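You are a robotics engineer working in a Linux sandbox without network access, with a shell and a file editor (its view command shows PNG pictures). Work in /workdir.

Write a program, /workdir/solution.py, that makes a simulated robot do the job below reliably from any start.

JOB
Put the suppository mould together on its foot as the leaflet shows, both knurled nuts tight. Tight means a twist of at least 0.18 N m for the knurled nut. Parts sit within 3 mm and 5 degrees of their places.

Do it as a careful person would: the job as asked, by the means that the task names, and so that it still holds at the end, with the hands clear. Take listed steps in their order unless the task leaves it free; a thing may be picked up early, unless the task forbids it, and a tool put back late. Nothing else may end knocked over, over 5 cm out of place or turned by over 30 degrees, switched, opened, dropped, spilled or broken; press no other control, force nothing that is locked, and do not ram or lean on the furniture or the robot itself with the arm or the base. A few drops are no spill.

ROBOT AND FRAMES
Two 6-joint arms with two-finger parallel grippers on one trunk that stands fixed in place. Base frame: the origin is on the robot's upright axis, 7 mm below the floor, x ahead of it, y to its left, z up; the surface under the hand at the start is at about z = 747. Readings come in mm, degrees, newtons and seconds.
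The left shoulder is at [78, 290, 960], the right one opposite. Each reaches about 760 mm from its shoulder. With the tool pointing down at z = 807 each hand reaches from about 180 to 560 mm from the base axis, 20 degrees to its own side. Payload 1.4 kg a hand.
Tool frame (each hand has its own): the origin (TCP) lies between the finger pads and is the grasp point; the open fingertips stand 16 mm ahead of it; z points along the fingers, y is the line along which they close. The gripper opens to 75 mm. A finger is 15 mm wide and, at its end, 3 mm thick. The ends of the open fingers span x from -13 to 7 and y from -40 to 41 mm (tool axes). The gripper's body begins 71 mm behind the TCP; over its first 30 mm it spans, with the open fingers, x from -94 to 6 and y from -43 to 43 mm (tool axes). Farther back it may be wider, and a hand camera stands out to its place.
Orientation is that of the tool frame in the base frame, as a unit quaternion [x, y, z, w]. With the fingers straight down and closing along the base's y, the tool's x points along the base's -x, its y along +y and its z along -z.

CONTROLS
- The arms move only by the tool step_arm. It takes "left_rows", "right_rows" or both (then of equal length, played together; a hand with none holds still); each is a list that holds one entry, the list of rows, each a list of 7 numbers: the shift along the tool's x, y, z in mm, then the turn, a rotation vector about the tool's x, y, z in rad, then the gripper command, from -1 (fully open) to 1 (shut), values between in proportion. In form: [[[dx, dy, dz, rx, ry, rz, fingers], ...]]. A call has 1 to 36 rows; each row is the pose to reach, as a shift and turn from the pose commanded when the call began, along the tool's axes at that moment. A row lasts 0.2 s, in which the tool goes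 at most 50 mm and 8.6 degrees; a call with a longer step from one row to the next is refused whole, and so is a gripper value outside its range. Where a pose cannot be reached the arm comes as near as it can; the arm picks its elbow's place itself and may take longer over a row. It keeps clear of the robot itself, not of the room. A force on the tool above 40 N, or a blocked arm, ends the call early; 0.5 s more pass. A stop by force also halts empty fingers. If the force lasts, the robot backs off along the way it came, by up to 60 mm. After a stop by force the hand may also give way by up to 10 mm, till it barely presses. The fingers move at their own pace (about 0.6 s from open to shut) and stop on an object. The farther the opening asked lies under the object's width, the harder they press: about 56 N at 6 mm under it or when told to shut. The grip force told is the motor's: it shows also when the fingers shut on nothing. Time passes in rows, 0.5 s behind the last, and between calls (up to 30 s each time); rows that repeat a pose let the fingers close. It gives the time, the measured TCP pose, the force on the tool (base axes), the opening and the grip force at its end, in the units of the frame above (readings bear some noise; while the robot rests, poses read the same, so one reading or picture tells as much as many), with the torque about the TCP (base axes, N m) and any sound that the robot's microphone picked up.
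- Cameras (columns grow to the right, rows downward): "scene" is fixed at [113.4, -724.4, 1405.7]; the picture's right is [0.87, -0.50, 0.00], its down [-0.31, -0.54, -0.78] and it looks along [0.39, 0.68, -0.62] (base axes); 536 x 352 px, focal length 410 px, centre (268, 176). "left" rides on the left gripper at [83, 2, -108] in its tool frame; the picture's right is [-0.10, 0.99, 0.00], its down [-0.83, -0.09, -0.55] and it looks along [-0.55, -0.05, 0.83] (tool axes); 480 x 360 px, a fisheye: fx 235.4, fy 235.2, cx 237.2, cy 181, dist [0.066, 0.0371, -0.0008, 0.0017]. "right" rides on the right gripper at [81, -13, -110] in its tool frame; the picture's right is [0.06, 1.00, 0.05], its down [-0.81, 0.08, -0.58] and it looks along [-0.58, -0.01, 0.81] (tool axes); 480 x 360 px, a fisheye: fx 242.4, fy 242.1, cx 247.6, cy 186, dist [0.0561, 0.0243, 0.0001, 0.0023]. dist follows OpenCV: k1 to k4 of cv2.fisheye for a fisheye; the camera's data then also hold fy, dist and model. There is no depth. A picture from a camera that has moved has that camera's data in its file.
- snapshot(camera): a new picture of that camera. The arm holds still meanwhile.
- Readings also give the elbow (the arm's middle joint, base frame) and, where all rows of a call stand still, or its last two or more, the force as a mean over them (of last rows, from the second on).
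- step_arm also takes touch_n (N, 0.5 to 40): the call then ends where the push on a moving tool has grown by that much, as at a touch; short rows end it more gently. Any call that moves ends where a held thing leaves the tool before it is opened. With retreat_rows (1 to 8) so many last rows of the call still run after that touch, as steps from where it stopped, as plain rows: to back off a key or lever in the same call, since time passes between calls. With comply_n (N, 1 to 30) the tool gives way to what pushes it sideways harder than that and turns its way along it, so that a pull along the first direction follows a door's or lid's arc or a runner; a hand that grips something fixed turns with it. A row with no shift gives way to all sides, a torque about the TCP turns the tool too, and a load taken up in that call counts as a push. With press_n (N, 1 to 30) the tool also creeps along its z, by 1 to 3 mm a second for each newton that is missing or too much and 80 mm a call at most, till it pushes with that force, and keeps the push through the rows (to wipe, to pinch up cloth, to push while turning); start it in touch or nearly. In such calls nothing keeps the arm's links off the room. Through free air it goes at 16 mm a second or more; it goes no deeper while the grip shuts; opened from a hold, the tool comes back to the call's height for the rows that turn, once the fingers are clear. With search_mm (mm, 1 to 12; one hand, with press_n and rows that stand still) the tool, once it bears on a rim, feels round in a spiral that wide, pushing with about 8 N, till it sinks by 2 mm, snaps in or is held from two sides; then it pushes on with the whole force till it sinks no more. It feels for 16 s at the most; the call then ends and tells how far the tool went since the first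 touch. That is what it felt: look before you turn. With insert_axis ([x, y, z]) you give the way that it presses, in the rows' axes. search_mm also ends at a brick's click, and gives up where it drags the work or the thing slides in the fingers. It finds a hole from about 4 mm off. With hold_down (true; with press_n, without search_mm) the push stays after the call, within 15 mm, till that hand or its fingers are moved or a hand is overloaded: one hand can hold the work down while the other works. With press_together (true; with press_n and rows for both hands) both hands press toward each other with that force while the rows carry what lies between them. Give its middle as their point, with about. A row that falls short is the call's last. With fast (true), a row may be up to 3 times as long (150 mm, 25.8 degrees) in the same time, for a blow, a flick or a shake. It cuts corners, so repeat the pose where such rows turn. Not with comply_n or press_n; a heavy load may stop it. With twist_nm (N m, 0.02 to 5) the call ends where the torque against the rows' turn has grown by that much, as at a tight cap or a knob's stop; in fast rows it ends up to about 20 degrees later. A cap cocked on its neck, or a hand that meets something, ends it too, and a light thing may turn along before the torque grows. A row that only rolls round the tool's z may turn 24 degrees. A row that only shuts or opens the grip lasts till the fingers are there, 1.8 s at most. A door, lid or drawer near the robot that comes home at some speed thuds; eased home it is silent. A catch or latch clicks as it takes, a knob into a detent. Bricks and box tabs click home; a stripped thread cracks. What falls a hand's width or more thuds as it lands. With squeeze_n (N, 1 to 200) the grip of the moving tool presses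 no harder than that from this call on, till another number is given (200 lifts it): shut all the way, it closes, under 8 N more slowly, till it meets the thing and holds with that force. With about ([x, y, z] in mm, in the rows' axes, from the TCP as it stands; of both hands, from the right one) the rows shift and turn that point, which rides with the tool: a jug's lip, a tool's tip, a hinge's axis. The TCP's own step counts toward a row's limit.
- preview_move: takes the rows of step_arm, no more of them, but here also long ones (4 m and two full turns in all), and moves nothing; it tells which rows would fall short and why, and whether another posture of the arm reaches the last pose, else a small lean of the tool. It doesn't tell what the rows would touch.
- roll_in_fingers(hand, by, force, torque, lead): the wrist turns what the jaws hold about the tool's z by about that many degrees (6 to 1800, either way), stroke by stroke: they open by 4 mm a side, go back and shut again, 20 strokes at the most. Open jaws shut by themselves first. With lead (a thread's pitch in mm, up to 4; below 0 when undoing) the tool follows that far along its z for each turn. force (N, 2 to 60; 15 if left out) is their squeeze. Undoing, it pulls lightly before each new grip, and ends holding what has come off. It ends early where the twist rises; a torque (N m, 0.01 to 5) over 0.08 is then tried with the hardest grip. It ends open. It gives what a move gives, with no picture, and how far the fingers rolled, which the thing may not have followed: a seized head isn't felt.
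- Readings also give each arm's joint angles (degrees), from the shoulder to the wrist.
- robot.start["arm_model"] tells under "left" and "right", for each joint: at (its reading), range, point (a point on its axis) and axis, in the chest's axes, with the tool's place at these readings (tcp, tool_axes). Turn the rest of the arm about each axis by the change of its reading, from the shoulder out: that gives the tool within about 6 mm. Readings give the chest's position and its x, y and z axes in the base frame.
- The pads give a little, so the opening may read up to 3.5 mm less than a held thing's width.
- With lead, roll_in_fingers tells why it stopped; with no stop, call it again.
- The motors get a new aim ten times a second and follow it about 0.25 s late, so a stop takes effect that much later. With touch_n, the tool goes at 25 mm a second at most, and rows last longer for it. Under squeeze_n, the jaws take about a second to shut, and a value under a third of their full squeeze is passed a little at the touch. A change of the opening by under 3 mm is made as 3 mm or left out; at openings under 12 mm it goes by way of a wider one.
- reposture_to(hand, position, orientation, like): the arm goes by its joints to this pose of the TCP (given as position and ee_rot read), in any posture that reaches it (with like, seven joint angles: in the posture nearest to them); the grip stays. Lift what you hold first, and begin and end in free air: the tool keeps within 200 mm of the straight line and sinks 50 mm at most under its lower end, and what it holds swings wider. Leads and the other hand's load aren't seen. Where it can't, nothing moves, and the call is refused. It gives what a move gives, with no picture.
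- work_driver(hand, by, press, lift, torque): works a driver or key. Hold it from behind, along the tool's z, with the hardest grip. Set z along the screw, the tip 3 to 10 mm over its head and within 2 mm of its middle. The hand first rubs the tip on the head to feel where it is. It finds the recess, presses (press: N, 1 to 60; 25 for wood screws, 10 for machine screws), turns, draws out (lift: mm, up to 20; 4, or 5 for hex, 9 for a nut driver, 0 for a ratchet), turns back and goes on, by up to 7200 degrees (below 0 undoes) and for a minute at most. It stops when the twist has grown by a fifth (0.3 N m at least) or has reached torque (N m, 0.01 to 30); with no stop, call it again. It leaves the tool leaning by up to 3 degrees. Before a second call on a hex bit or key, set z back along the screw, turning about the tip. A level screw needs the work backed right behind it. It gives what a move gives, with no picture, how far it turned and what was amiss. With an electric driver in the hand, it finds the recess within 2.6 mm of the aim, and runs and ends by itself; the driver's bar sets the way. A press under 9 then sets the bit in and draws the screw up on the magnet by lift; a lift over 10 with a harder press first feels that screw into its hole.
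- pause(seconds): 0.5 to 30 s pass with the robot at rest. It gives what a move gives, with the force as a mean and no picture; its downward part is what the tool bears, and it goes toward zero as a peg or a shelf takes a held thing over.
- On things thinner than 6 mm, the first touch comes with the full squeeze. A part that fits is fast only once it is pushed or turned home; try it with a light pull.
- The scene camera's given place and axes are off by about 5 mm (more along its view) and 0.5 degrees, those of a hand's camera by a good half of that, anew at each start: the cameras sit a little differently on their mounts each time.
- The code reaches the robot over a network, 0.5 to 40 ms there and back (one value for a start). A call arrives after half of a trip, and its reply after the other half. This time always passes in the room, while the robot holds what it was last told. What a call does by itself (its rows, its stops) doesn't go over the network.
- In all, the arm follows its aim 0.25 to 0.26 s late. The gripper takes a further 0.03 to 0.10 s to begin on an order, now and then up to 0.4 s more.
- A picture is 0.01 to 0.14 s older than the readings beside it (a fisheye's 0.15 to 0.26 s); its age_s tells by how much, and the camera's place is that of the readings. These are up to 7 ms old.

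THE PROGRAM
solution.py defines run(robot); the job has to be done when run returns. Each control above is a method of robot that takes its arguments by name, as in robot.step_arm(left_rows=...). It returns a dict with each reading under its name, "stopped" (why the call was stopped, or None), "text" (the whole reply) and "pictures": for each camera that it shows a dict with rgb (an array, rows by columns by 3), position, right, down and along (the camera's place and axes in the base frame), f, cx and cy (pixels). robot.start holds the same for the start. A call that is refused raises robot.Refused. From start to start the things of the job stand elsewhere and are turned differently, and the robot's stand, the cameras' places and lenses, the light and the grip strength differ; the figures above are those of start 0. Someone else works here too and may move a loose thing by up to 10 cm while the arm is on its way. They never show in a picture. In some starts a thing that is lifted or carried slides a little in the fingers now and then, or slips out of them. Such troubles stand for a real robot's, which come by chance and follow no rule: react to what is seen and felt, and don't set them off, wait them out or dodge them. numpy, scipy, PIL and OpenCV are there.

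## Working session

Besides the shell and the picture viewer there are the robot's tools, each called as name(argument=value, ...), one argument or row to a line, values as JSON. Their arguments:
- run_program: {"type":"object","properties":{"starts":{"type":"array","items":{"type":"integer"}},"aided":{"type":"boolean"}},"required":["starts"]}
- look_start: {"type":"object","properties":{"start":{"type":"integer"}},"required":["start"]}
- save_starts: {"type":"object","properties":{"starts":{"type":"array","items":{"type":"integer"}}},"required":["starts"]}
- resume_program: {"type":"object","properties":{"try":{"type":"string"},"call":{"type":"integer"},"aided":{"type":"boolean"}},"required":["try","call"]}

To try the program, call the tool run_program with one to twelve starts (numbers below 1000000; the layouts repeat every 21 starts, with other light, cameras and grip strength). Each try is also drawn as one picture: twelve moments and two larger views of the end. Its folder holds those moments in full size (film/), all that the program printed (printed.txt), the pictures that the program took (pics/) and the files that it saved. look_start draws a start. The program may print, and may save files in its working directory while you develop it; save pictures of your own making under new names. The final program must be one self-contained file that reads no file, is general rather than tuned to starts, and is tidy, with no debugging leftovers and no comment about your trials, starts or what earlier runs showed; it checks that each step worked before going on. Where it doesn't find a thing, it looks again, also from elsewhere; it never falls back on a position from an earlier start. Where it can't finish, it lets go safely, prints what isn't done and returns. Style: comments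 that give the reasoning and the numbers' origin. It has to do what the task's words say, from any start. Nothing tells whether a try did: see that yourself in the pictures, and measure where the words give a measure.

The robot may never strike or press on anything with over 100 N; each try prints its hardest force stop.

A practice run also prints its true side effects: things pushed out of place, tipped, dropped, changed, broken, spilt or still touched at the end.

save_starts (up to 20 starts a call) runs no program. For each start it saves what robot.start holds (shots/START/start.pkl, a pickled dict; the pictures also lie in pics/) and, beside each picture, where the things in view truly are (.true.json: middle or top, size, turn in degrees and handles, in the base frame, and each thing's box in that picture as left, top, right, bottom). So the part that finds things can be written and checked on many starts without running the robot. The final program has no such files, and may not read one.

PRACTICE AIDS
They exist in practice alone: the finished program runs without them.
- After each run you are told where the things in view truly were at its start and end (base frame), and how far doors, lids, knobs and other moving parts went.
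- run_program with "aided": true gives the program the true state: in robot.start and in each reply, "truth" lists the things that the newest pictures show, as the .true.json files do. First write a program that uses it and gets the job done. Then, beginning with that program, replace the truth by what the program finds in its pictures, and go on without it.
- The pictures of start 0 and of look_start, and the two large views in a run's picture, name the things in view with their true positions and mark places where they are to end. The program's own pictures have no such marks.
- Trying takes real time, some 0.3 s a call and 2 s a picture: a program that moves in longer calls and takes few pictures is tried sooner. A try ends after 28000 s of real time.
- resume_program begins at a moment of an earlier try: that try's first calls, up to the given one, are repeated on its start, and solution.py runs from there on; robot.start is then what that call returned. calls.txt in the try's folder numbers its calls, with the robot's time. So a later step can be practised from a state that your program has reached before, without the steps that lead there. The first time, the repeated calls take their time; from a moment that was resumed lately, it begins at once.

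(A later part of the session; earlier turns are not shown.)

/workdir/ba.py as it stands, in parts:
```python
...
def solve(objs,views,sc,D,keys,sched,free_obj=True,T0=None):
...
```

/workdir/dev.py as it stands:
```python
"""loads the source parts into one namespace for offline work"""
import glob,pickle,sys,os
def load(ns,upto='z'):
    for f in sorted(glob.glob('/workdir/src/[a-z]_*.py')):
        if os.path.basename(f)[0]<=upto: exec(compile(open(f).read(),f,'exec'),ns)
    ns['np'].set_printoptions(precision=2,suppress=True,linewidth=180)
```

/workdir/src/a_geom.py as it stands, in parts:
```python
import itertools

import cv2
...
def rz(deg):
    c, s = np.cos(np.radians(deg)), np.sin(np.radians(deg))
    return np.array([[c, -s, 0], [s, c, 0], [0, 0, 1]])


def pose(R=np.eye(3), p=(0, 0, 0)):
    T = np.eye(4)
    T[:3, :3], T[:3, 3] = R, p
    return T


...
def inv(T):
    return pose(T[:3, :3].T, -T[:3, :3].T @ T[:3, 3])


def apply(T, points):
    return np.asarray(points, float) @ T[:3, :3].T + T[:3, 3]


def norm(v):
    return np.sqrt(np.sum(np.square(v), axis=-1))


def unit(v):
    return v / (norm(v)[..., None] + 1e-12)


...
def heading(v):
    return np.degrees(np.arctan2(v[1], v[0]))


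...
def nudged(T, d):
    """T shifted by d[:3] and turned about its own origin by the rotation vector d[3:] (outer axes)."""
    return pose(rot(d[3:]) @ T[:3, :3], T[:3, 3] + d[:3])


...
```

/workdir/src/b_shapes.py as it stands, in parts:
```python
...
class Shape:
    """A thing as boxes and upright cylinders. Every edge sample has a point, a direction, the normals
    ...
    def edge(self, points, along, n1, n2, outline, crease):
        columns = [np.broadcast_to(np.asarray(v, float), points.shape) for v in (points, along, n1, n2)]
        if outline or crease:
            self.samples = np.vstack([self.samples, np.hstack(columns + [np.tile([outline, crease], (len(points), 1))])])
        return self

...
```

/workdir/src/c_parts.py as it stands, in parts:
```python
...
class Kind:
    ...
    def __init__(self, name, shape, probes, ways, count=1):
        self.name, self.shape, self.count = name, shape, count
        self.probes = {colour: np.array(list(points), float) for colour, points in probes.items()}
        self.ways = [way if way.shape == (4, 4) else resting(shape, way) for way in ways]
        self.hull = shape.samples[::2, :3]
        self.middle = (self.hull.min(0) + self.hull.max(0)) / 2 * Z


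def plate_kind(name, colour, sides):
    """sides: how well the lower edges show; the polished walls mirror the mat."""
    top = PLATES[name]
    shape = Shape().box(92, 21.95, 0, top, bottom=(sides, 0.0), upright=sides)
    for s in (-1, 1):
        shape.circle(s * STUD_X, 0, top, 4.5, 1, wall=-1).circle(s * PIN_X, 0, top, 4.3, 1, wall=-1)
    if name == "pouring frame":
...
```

View /workdir/v/m.png

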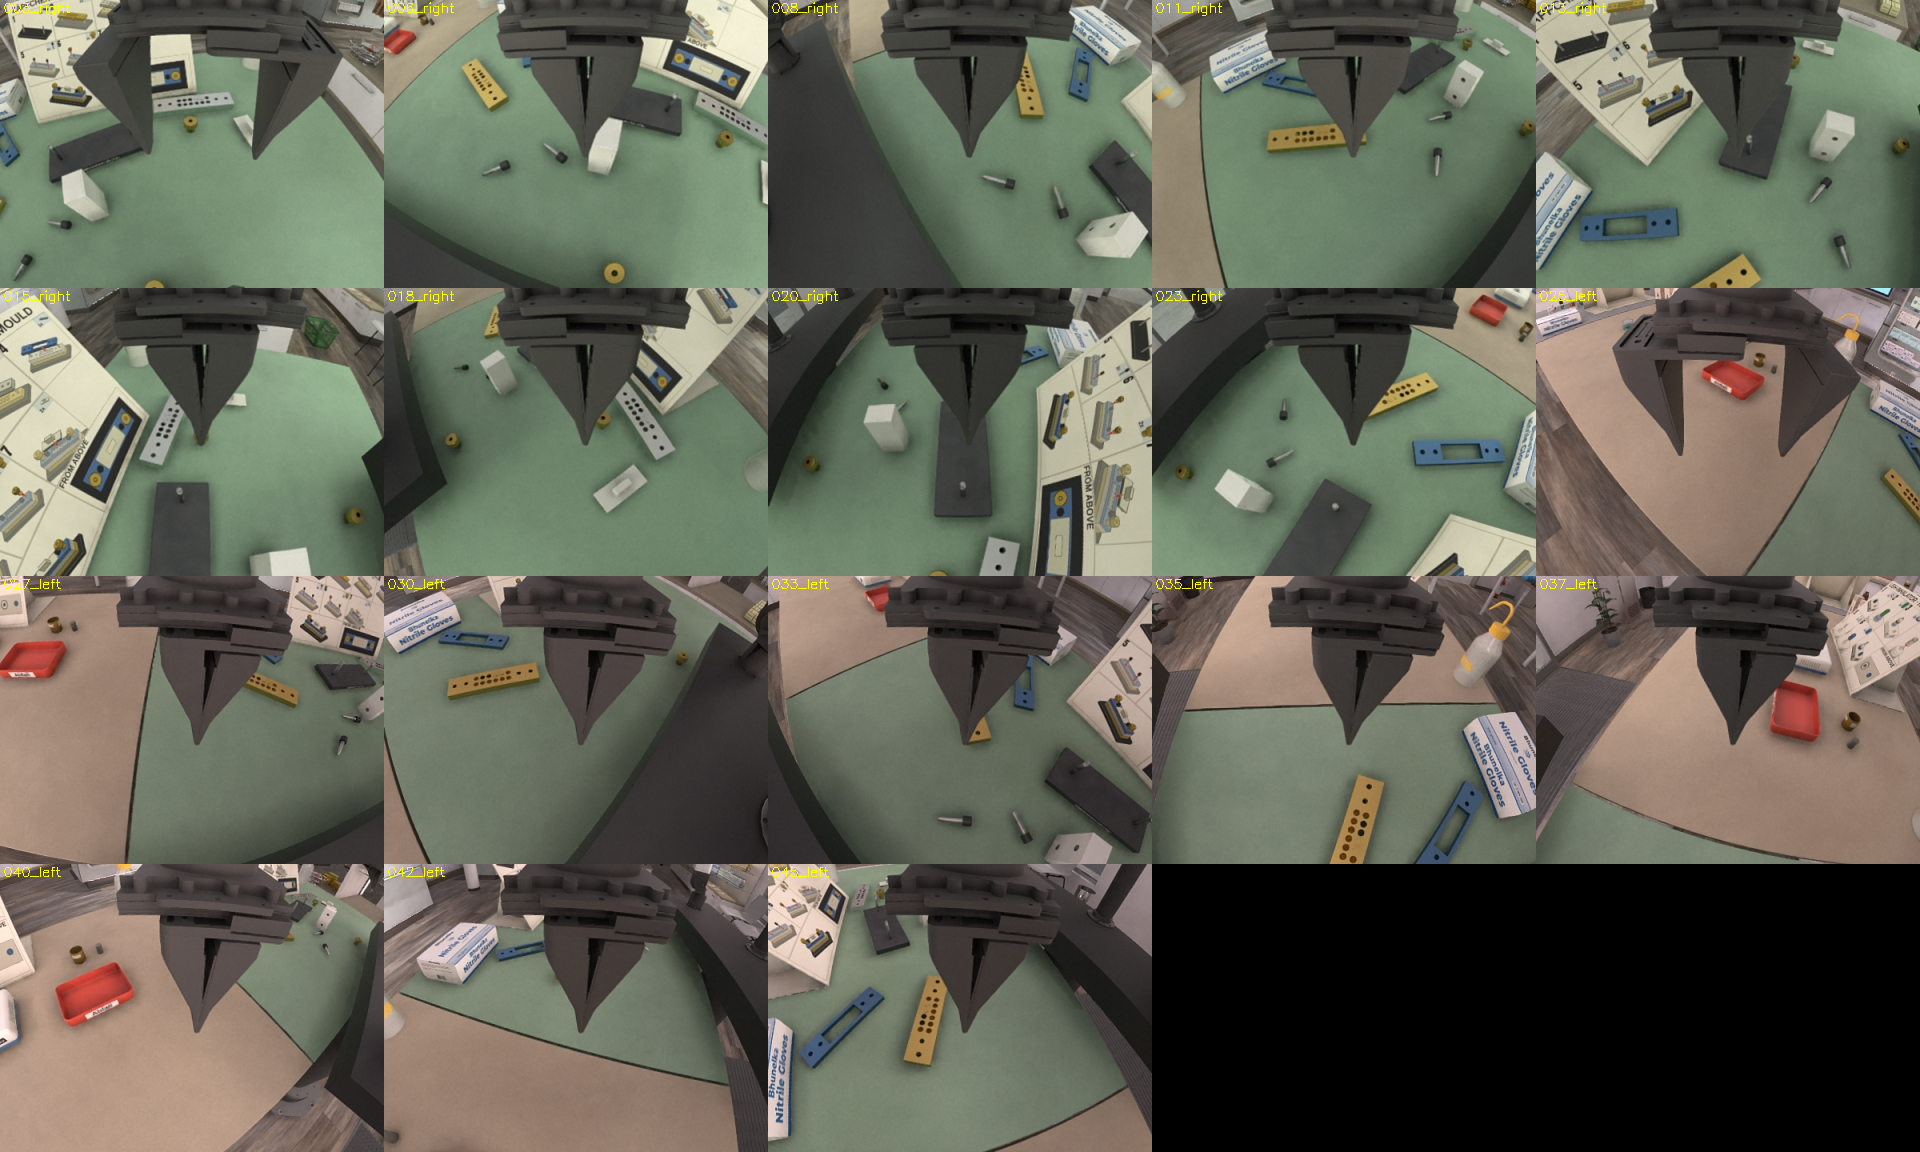

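```bash
cd /workdir && cat > src/d_hand.py <<'EOF'


# ----------------------------------------------------------------------------------------------
# The hand's own shape, in the tool frame
# ----------------------------------------------------------------------------------------------

# Sections of a finger from its outline in the hand cameras: z, thickness, x of the back edge.
FINGER = np.array([[15.4, 2.8, -2], [9.6, 3.73, -9.5], [1.6, 5.21, -16.8], [-8.4, 6.78, -23.2], [-18.4, 10.03, -29.8],
                   [-33.4, 16.39, -40.1], [-48.4, 22.62, -51], [-59.4, 24.25, -60]])
FINGER_FRONT, FINGERTIP = 6.6, np.array([2.6, 0.0, 15.4])
FULLY_OPEN = 75.0


def block_points(xs, ys, zs):
    return np.array(list(itertools.product(*(np.linspace(a, b, 2 + int((b - a) / 25)) for a, b in (xs, ys, zs)))))


HAND_BODY = [block_points((-94, 9), (-60, 60), (-100, -60)), block_points((-80, -8), (-36, 36), (-240, -100))]
HAND_CAMERA = [block_points((62, 102), (-30, 30), (-135, -95)), block_points((-10, 70), (-15, 15), (-160, -115))]


def finger_hulls(opening):
    """Point sets whose convex hulls make up the two fingers."""
    return [np.array([(x, side * (opening / 2 + y), z) for z, thick, back in FINGER[i:i + 2]
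                      for x, y in ((FINGER_FRONT, 0), (FINGER_FRONT, thick), (back, 0), (back, thick * .7))])
            for side in (-1, 1) for i in range(len(FINGER) - 1)]


class FingerOutline:
    """The fingers' edges as their own camera sees them, in the manner of a Shape."""

    def __init__(self, opening):
        self.shape = Shape()
        z, thick, back = FINGER[1:].T
        for side in (-1, 1):
            lines = [np.c_[FINGER_FRONT + 0 * z, side * (opening / 2 + thick), z]]
            if opening > 40:
                lines.append(np.c_[back, side * opening / 2 + 0 * z, z][:-2])
            for line in lines:
                for a, b in zip(line, line[1:]):
                    self.shape.line(a, b, X, X, step=2.0)
            self.shape.edge((FINGERTIP + side * (opening / 2 + 1.2) * Y)[None], Y, X, X, 4.0, 4.0)

    def edges(self, eye):
        return self.shape.samples[:, :3], self.shape.samples[:, 3:6], self.shape.samples[:, 12]

    def hides(self, eye, points, grow):
        return np.zeros(len(points), bool)
EOF
cat > src/e_view.py <<'EOF'


# ----------------------------------------------------------------------------------------------
# One picture of a hand camera: colours to find parts by, edges to measure them by
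# ----------------------------------------------------------------------------------------------

GAMMA = 2.2     # a blurred edge lies at the steepest step of the light itself, not of the pixel values


def ramp(value, zero, one):
    return np.clip((value - zero) / (one - zero), 0, 1)


def colour_maps(rgb):
    """How well each pixel fits each colour, from 0 to 1. Colours are taken relative to the green
    mat in the same picture, which cancels the camera's cast and exposure."""
    r, g, b = np.log(cv2.GaussianBlur(rgb, (0, 0), .7) + 8).transpose(2, 0, 1)
    red, blue = r - g, b - g
    green = (red + blue < -.2) & (red < -.05) & (blue < -.02)
    red0, blue0, g0 = [np.median(c[green]) for c in (red, blue, g)] if green.sum() > 2000 else (-.22, -.22, 4.9)
    red, blue, bright = red - red0, blue - blue0, g - g0
    bare = ramp((red + blue) / -(red0 + blue0), .4, .65)
    grey = bare * ramp(abs(red - blue), .22, .14)
    return {"mat": 1 - bare, "bare": bare, "brass": bare * ramp(red - blue, .18, .3), "blue": ramp(blue - red, .1, .2),
            "light": grey * ramp(bright, -.3, -.1), "dark": grey * ramp(bright, -.2, -.4),
            "metal": np.maximum(ramp((red + blue) / -(red0 + blue0), .2, .45), ramp(abs(bright), .15, .35))}


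def sample(image, uv):
    flat = uv.reshape(-1, 2).astype(np.float32)
    padded = np.resize(flat, (len(flat) // 1024 + 1, 1024, 2))      # cv2.remap wants a picture-shaped map
    values = cv2.remap(image, padded, None, cv2.INTER_LINEAR, borderMode=cv2.BORDER_REPLICATE)
    return values.reshape(-1, *image.shape[2:])[:len(flat)].reshape(uv.shape[:-1] + image.shape[2:])


def scaled(T, scale):
    return pose(T[:3, :3] * scale, T[:3, 3])


class Outline:
    """The visible edge samples of a shape at some pose: pixels, normals, weights, and how each pixel
    moves with the shape's shift (mm), its turn about its origin (rad) and the scale."""

    def __init__(self, view, shape, T, scale, others):
        eye = apply(inv(T), view.eye) / scale
        local, along, weight = shape.edges(eye)
        facing = (weight > 0) & ~shape.hides(eye, local, -.3)
        local, along, weight = local[facing], along[facing], weight[facing]
        points = apply(T, local * scale)
        shown = view.shows(points, scale, others)
        self.share = weight[shown].sum() / weight.sum()
        points, along, weight = points[shown], along[shown] @ T[:3, :3].T, weight[shown]
        self.uv = view.project(points)
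        per_mm = np.stack([(view.project(points + .01 * axis) - self.uv) / .01 for axis in (X, Y, Z)], -1)
        tangent = np.einsum("nij,nj->ni", per_mm, along)
        self.weight = weight * np.minimum(norm(tangent) / 1.2, 1)     # crowded samples tell the same thing
        self.normal = unit(tangent) @ [[0, 1], [-1, 0]]
        lever = (points - T[:3, 3])[:, None]
        self.motion = np.dstack([per_mm, np.cross(lever, per_mm), np.sum(lever * per_mm, -1) / scale])
        self.across = np.einsum("ni,nij->nj", self.normal, self.motion)


class View:
    def __init__(self, picture, hand, state):
        self.lens, self.hand, self.state = picture, hand, state
        rgb = picture["rgb"].astype(np.float32)
        light = (rgb / 128) ** GAMMA / GAMMA
        channels = [light.mean(2), light[..., 0] - light[..., 1], .8 * (light[..., 2] - light[..., 1])]
        self.image = cv2.GaussianBlur(np.dstack(channels), (0, 0), .6)
        self.colours = {name: values.astype(np.float32) for name, values in colour_maps(rgb).items()}
        self.clear = np.pad(np.ones(np.array(rgb.shape[:2]) - 6, np.float32), 3)
        self.camera = np.eye(4)

    @property
    def eye(self):
        return self.camera[:3, 3]

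    def project(self, points):
        x, y, z = np.moveaxis((points - self.eye) @ self.camera[:3, :3], -1, 0)
        r = np.sqrt(x * x + y * y) + 1e-9
        theta, k, lens = np.arctan2(r, z), self.lens["dist"], self.lens
        t = theta * theta
        d = theta * (1 + t * (k[0] + t * (k[1] + t * (k[2] + t * k[3])))) / r
        return np.stack([lens["cx"] + lens["f"] * x * d, lens["cy"] + lens["fy"] * y * d], -1)

    def cover(self, hulls, margin):
        """Leaves out the pixels of these convex point sets, and a margin of pixels round them."""
        for hull in hulls:
            hull = (hull[:, None] + hull[None]).reshape(-1, 3) / 2 if len(hull) < 10 else hull
            hull = hull[unit(hull - self.eye) @ self.camera[:3, 2] > .1]
            if len(hull):
                outline = cv2.convexHull(np.round(self.project(hull)).astype(np.int32))
                cv2.fillConvexPoly(self.clear, outline, 0)
                cv2.polylines(self.clear, [outline], True, 0, 2 * margin)

    def shows(self, points, scale=1.0, others=()):
        """Whether each point is in the picture and behind neither a hand nor one of the other (shape, pose)."""
        shown = sample(self.clear, self.project(points)) > .5
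        for shape, T in others:
            back = inv(T)
            shown &= ~shape.hides(apply(back, self.eye) / scale, apply(back, points) / scale, 1.0)
        return shown

    def colour(self, name, points):
        """The colour's fit at each point, and whether the point is clear of the hands."""
        uv = self.project(points)
        return sample(self.colours[name], uv), sample(self.clear, uv)

    @functools.cached_property
    def edge_maps(self):
        """For eight directions, how much of an edge facing that way is near each pixel."""
        gx, gy = (cv2.Sobel(self.image, -1, *d) / 8 for d in ((1, 0), (0, 1)))
        level = cv2.blur(self.image[..., 0], (5, 5)) * GAMMA + .03
        xx, xy, yy = (cv2.GaussianBlur(np.sum(p, 2) / level, (0, 0), .7) for p in (gx * gx, gx * gy, gy * gy))
        facing = [(xx - yy) * float(np.cos(2 * a)) + 2 * xy * float(np.sin(2 * a)) for a in np.arange(8) * np.pi / 8]
        return np.stack([cv2.GaussianBlur(ramp(np.sqrt(np.maximum(f, 0)), .015, .09), (0, 0), 1.0) for f in facing])

    def search(self, outline, spread, reach):
        """The change of pose, among those that the covariance spread allows and that move the outline
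        by at most reach pixels, which lays it best on the picture's edges."""
        values, vectors = np.linalg.eigh(spread)
        root = vectors * np.sqrt(np.maximum(values, 0))
        motion = outline.motion @ root
        values, vectors = np.linalg.eigh(np.einsum("n,nij,nik->jk", outline.weight / outline.weight.sum(), motion, motion))
        pixels = np.sqrt(np.maximum(values, 1e-9))
        step = 1.5
        if 3 * pixels.max() < 2 * step:
            return np.zeros(7)
        while np.prod(2 * (np.minimum(3 * pixels, reach) // step) + 1) > 12000:
            step *= 1.1
        counts = (np.minimum(3 * pixels, reach) // step).astype(int)
        grid = (np.indices(2 * counts + 1).reshape(7, -1).T - counts) * step / pixels
        few = slice(None, None, 1 + len(motion) // 90)
        uv = outline.uv[few] + np.tensordot(grid, motion[few] @ vectors, (1, 2))
        u, v = np.moveaxis(np.clip(uv + .5, 0, np.array(self.clear.shape[::-1]) - 1).astype(int), -1, 0)
        facing = np.round(heading(outline.normal[few].T) / 22.5).astype(int) % 8
        found = np.where(self.clear[v, u] > 0, self.edge_maps[facing, v, u], .25)
        score = found @ outline.weight[few] / outline.weight[few].sum() - .004 * np.sum(grid ** 2, 1)
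        return root @ vectors @ grid[score.argmax()]

    def match(self, outline, reach):
        """For each sample: the offset along its normal to a clear edge within reach pixels, and that edge's strength."""
        offsets = np.arange(-reach - 1, reach + 1.01, .5)
        uv = outline.uv[:, None] + outline.normal[:, None] * offsets[:, None]
        beside = .8 * outline.normal[:, None, ::-1] * [1, -1]
        profile = sample(self.image, np.stack([uv - beside, uv, uv + beside])).mean(0)
        slope = norm(profile[:, 2:] - profile[:, :-2])
        strength = slope / np.sqrt(cv2.blur(profile[..., 0], (7, 1))[:, 1:-1] * GAMMA + .03)
        a, b, c, strength, offsets = slope[:, :-2], slope[:, 1:-1], slope[:, 2:], strength[:, 1:-1], offsets[2:-2]
        strength = strength * ((b >= a) & (b > c) & (strength > .035))
        best = np.arange(len(b)), np.argmax(np.sqrt(strength) * np.exp(-(offsets / reach) ** 2), 1)
        between = np.clip(.25 * (a - c)[best] / np.minimum((a - 2 * b + c)[best], -1e-6), -.25, .25)
        return offsets[best[1]] + between, np.minimum(strength[best] / .12, 1)

    def fit(self, shape, T, scale, spread, others=(), reach=25):
        """Lays a shape's edges on the picture's, starting from T and scale, whose covariance is spread.
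        None if too little of it is in sight."""
        outline = Outline(self, shape, T, scale, others)
        if outline.weight.sum() < 6:
            return None
        change = self.search(outline, spread, reach)
        for window in (4, 3, 3, 2, 2):
            outline = Outline(self, shape, nudged(T, change[:6]), scale + change[6], others)
            if outline.weight.sum() < 6:
                return None
            offset, strength = self.match(outline, window)
            weight = outline.weight * strength / (1 + (4 * offset / window) ** 2) ** 2
            weight = weight / .3 ** 2 / (2 + weight.sum() / 60)    # the samples share part of their error
            information = outline.across.T @ (outline.across * weight[:, None])
            pull = outline.across.T @ (weight * offset) + information @ change
            change = spread @ np.linalg.solve(np.eye(7) + information @ spread, pull)
        support = np.average((strength > 0) * ramp(abs(offset), 1.2, .6), weights=outline.weight)
        return SimpleNamespace(T=nudged(T, change[:6]), scale=scale + change[6], information=information, pull=pull,
                               support=support, share=outline.share, size=outline.weight.sum(),
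                               surprise=np.sqrt(max(change @ (pull - information @ change), 0)))

    def likeness(self, kind, T, scale, others=()):
        """How well the colours at a pose are those of that kind of part."""
        fits = []
        for name, points in kind.probes.items():
            points = apply(T, points * scale)
            fits += list(self.colour(name, points)[0][self.shows(points, scale, others)])
        return np.mean(fits) if fits else 1.0

    def candidates(self, kind, way, spots, scale):
        """The poses, with the part's middle at one of the spots on the table and lying that way, in
        which it has its own colour and mat all round; the best first."""
        base = scaled(way, scale)
        base[:3, 3] = way[2, 3] * scale * Z - (base[:3, :3] @ kind.middle) * [1, 1, 0]
        hull = apply(base, kind.hull)
        name, first = next(iter(kind.probes.items()))
        first = apply(base, first)
        tops = spots + first[:, 2].mean() * Z
        uv, mm_per_pixel = self.project(tops), norm(tops - self.eye) / self.lens["f"]
        near = mm_per_pixel < 2.4
        for colour, within in ((name, norm(first[:, :2]).min() + 3), ("mat", np.ptp(hull, axis=0).min() + 25)):
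            distance = cv2.distanceTransform((self.colours[colour] * self.clear < .5).astype(np.uint8), cv2.DIST_L2, 3)
            near &= sample(distance, uv) * mm_per_pixel < within
        turns = np.array([rz(a) for a in np.arange(0, kind.period(way), min(480 / norm(hull[:, :2]).max(), 20))])
        spot, turn = (a.ravel() for a in np.meshgrid(np.flatnonzero(near), np.arange(len(turns))))
        score = np.zeros(len(spot))

        def placed(points):
            return spots[spot, None] + (points @ turns.transpose(0, 2, 1))[turn]

        for name, points in [(name, first[[0, -1]])] + [(n, apply(base, p)) for n, p in kind.probes.items()]:
            fits, clear = self.colour(name, placed(points))
            fits = np.mean(fits * clear + .5 * (1 - clear), 1)
            spot, turn, score = (a[fits > .55] for a in (spot, turn, score + fits / (1 + len(kind.probes))))
        # Of two points just outside the part, one on the table and one level with its top, one is
        # seen against the mat from wherever the camera looks.
        outward = np.array([rz(a)[0] for a in range(0, 360, 30)])
        half = np.ptp(hull, axis=0) / 2 + 6
        ring = half * outward / abs(outward).max(1, keepdims=True)
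        low, high = (fits * clear + .5 * (1 - clear) for fits, clear in
                     (self.colour("mat", placed(ring + z * Z)) for z in (0, min(hull[:, 2].max(), 2 * first[:, 2].max()))))
        round_it = np.maximum(low, high).mean(1)
        score = (score + round_it) * (round_it > .55)
        found = []
        while len(found) < kind.count + 2 and score.any():
            i = score.argmax()
            found.append(pose(turns[turn[i]], spots[spot[i]]) @ pose(way[:3, :3], base[:3, 3]))
            score[norm(spots[spot] - spots[spot[i]]) < 25] = 0
        return found
EOF
python3 - <<'EOF'
import re
s=open('/workdir/src/a_geom.py').read()
s=s.replace("import itertools\n","import functools\nimport heapq\nimport itertools\nfrom types import SimpleNamespace\n",1)
open('/workdir/src/a_geom.py','w').write(s)
s=open('/workdir/src/c_parts.py').read()
s=s.replace('''        self.middle = (self.hull.min(0) + self.hull.max(0)) / 2 * Z
''','''        self.middle = (self.hull.min(0) + self.hull.max(0)) / 2 * Z
        self.round = not shape.boxes

    def period(self, way):
        """After what turn about the vertical it looks the same again when it lies that way."""
        if self.round:
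            return 1 if abs(way[2, 2]) > .9 else 360
        return 180
''')
open('/workdir/src/c_parts.py','w').write(s)
EOF
cat > t5.py <<'EOF'
from dev import *
load(globals(),'e')
ims=[]
for st in range(0,21):
    L=pickle.load(open(glob.glob(f'runs/0[01][90]_start{st}')[0]+'/log.pkl','rb'))
    S=[e[1] for e in L if e[0]=='snap']
    r=S[(8,17,4,13)[st%4]];h=list(r['pictures'])[0];v=View(r['pictures'][h],h,None);c=v.colours
    im=np.zeros((360,480,3))
    for n,col in dict(mat=(0,110,0),brass=(0,200,255),blue=(255,50,0),light=(255,255,255),dark=(130,0,130)).items(): im+=c[n][...,None]*col
    ims.append(cv2.resize(np.clip(im,0,255).astype(np.uint8)[::-1,::-1],None,fx=.75,fy=.75,interpolation=cv2.INTER_AREA))
cv2.imwrite('v/m.png',np.vstack([np.hstack(ims[i:i+5]) for i in range(0,20,5)]))
EOF
python3 t5.py
```

```text
(no output)
```

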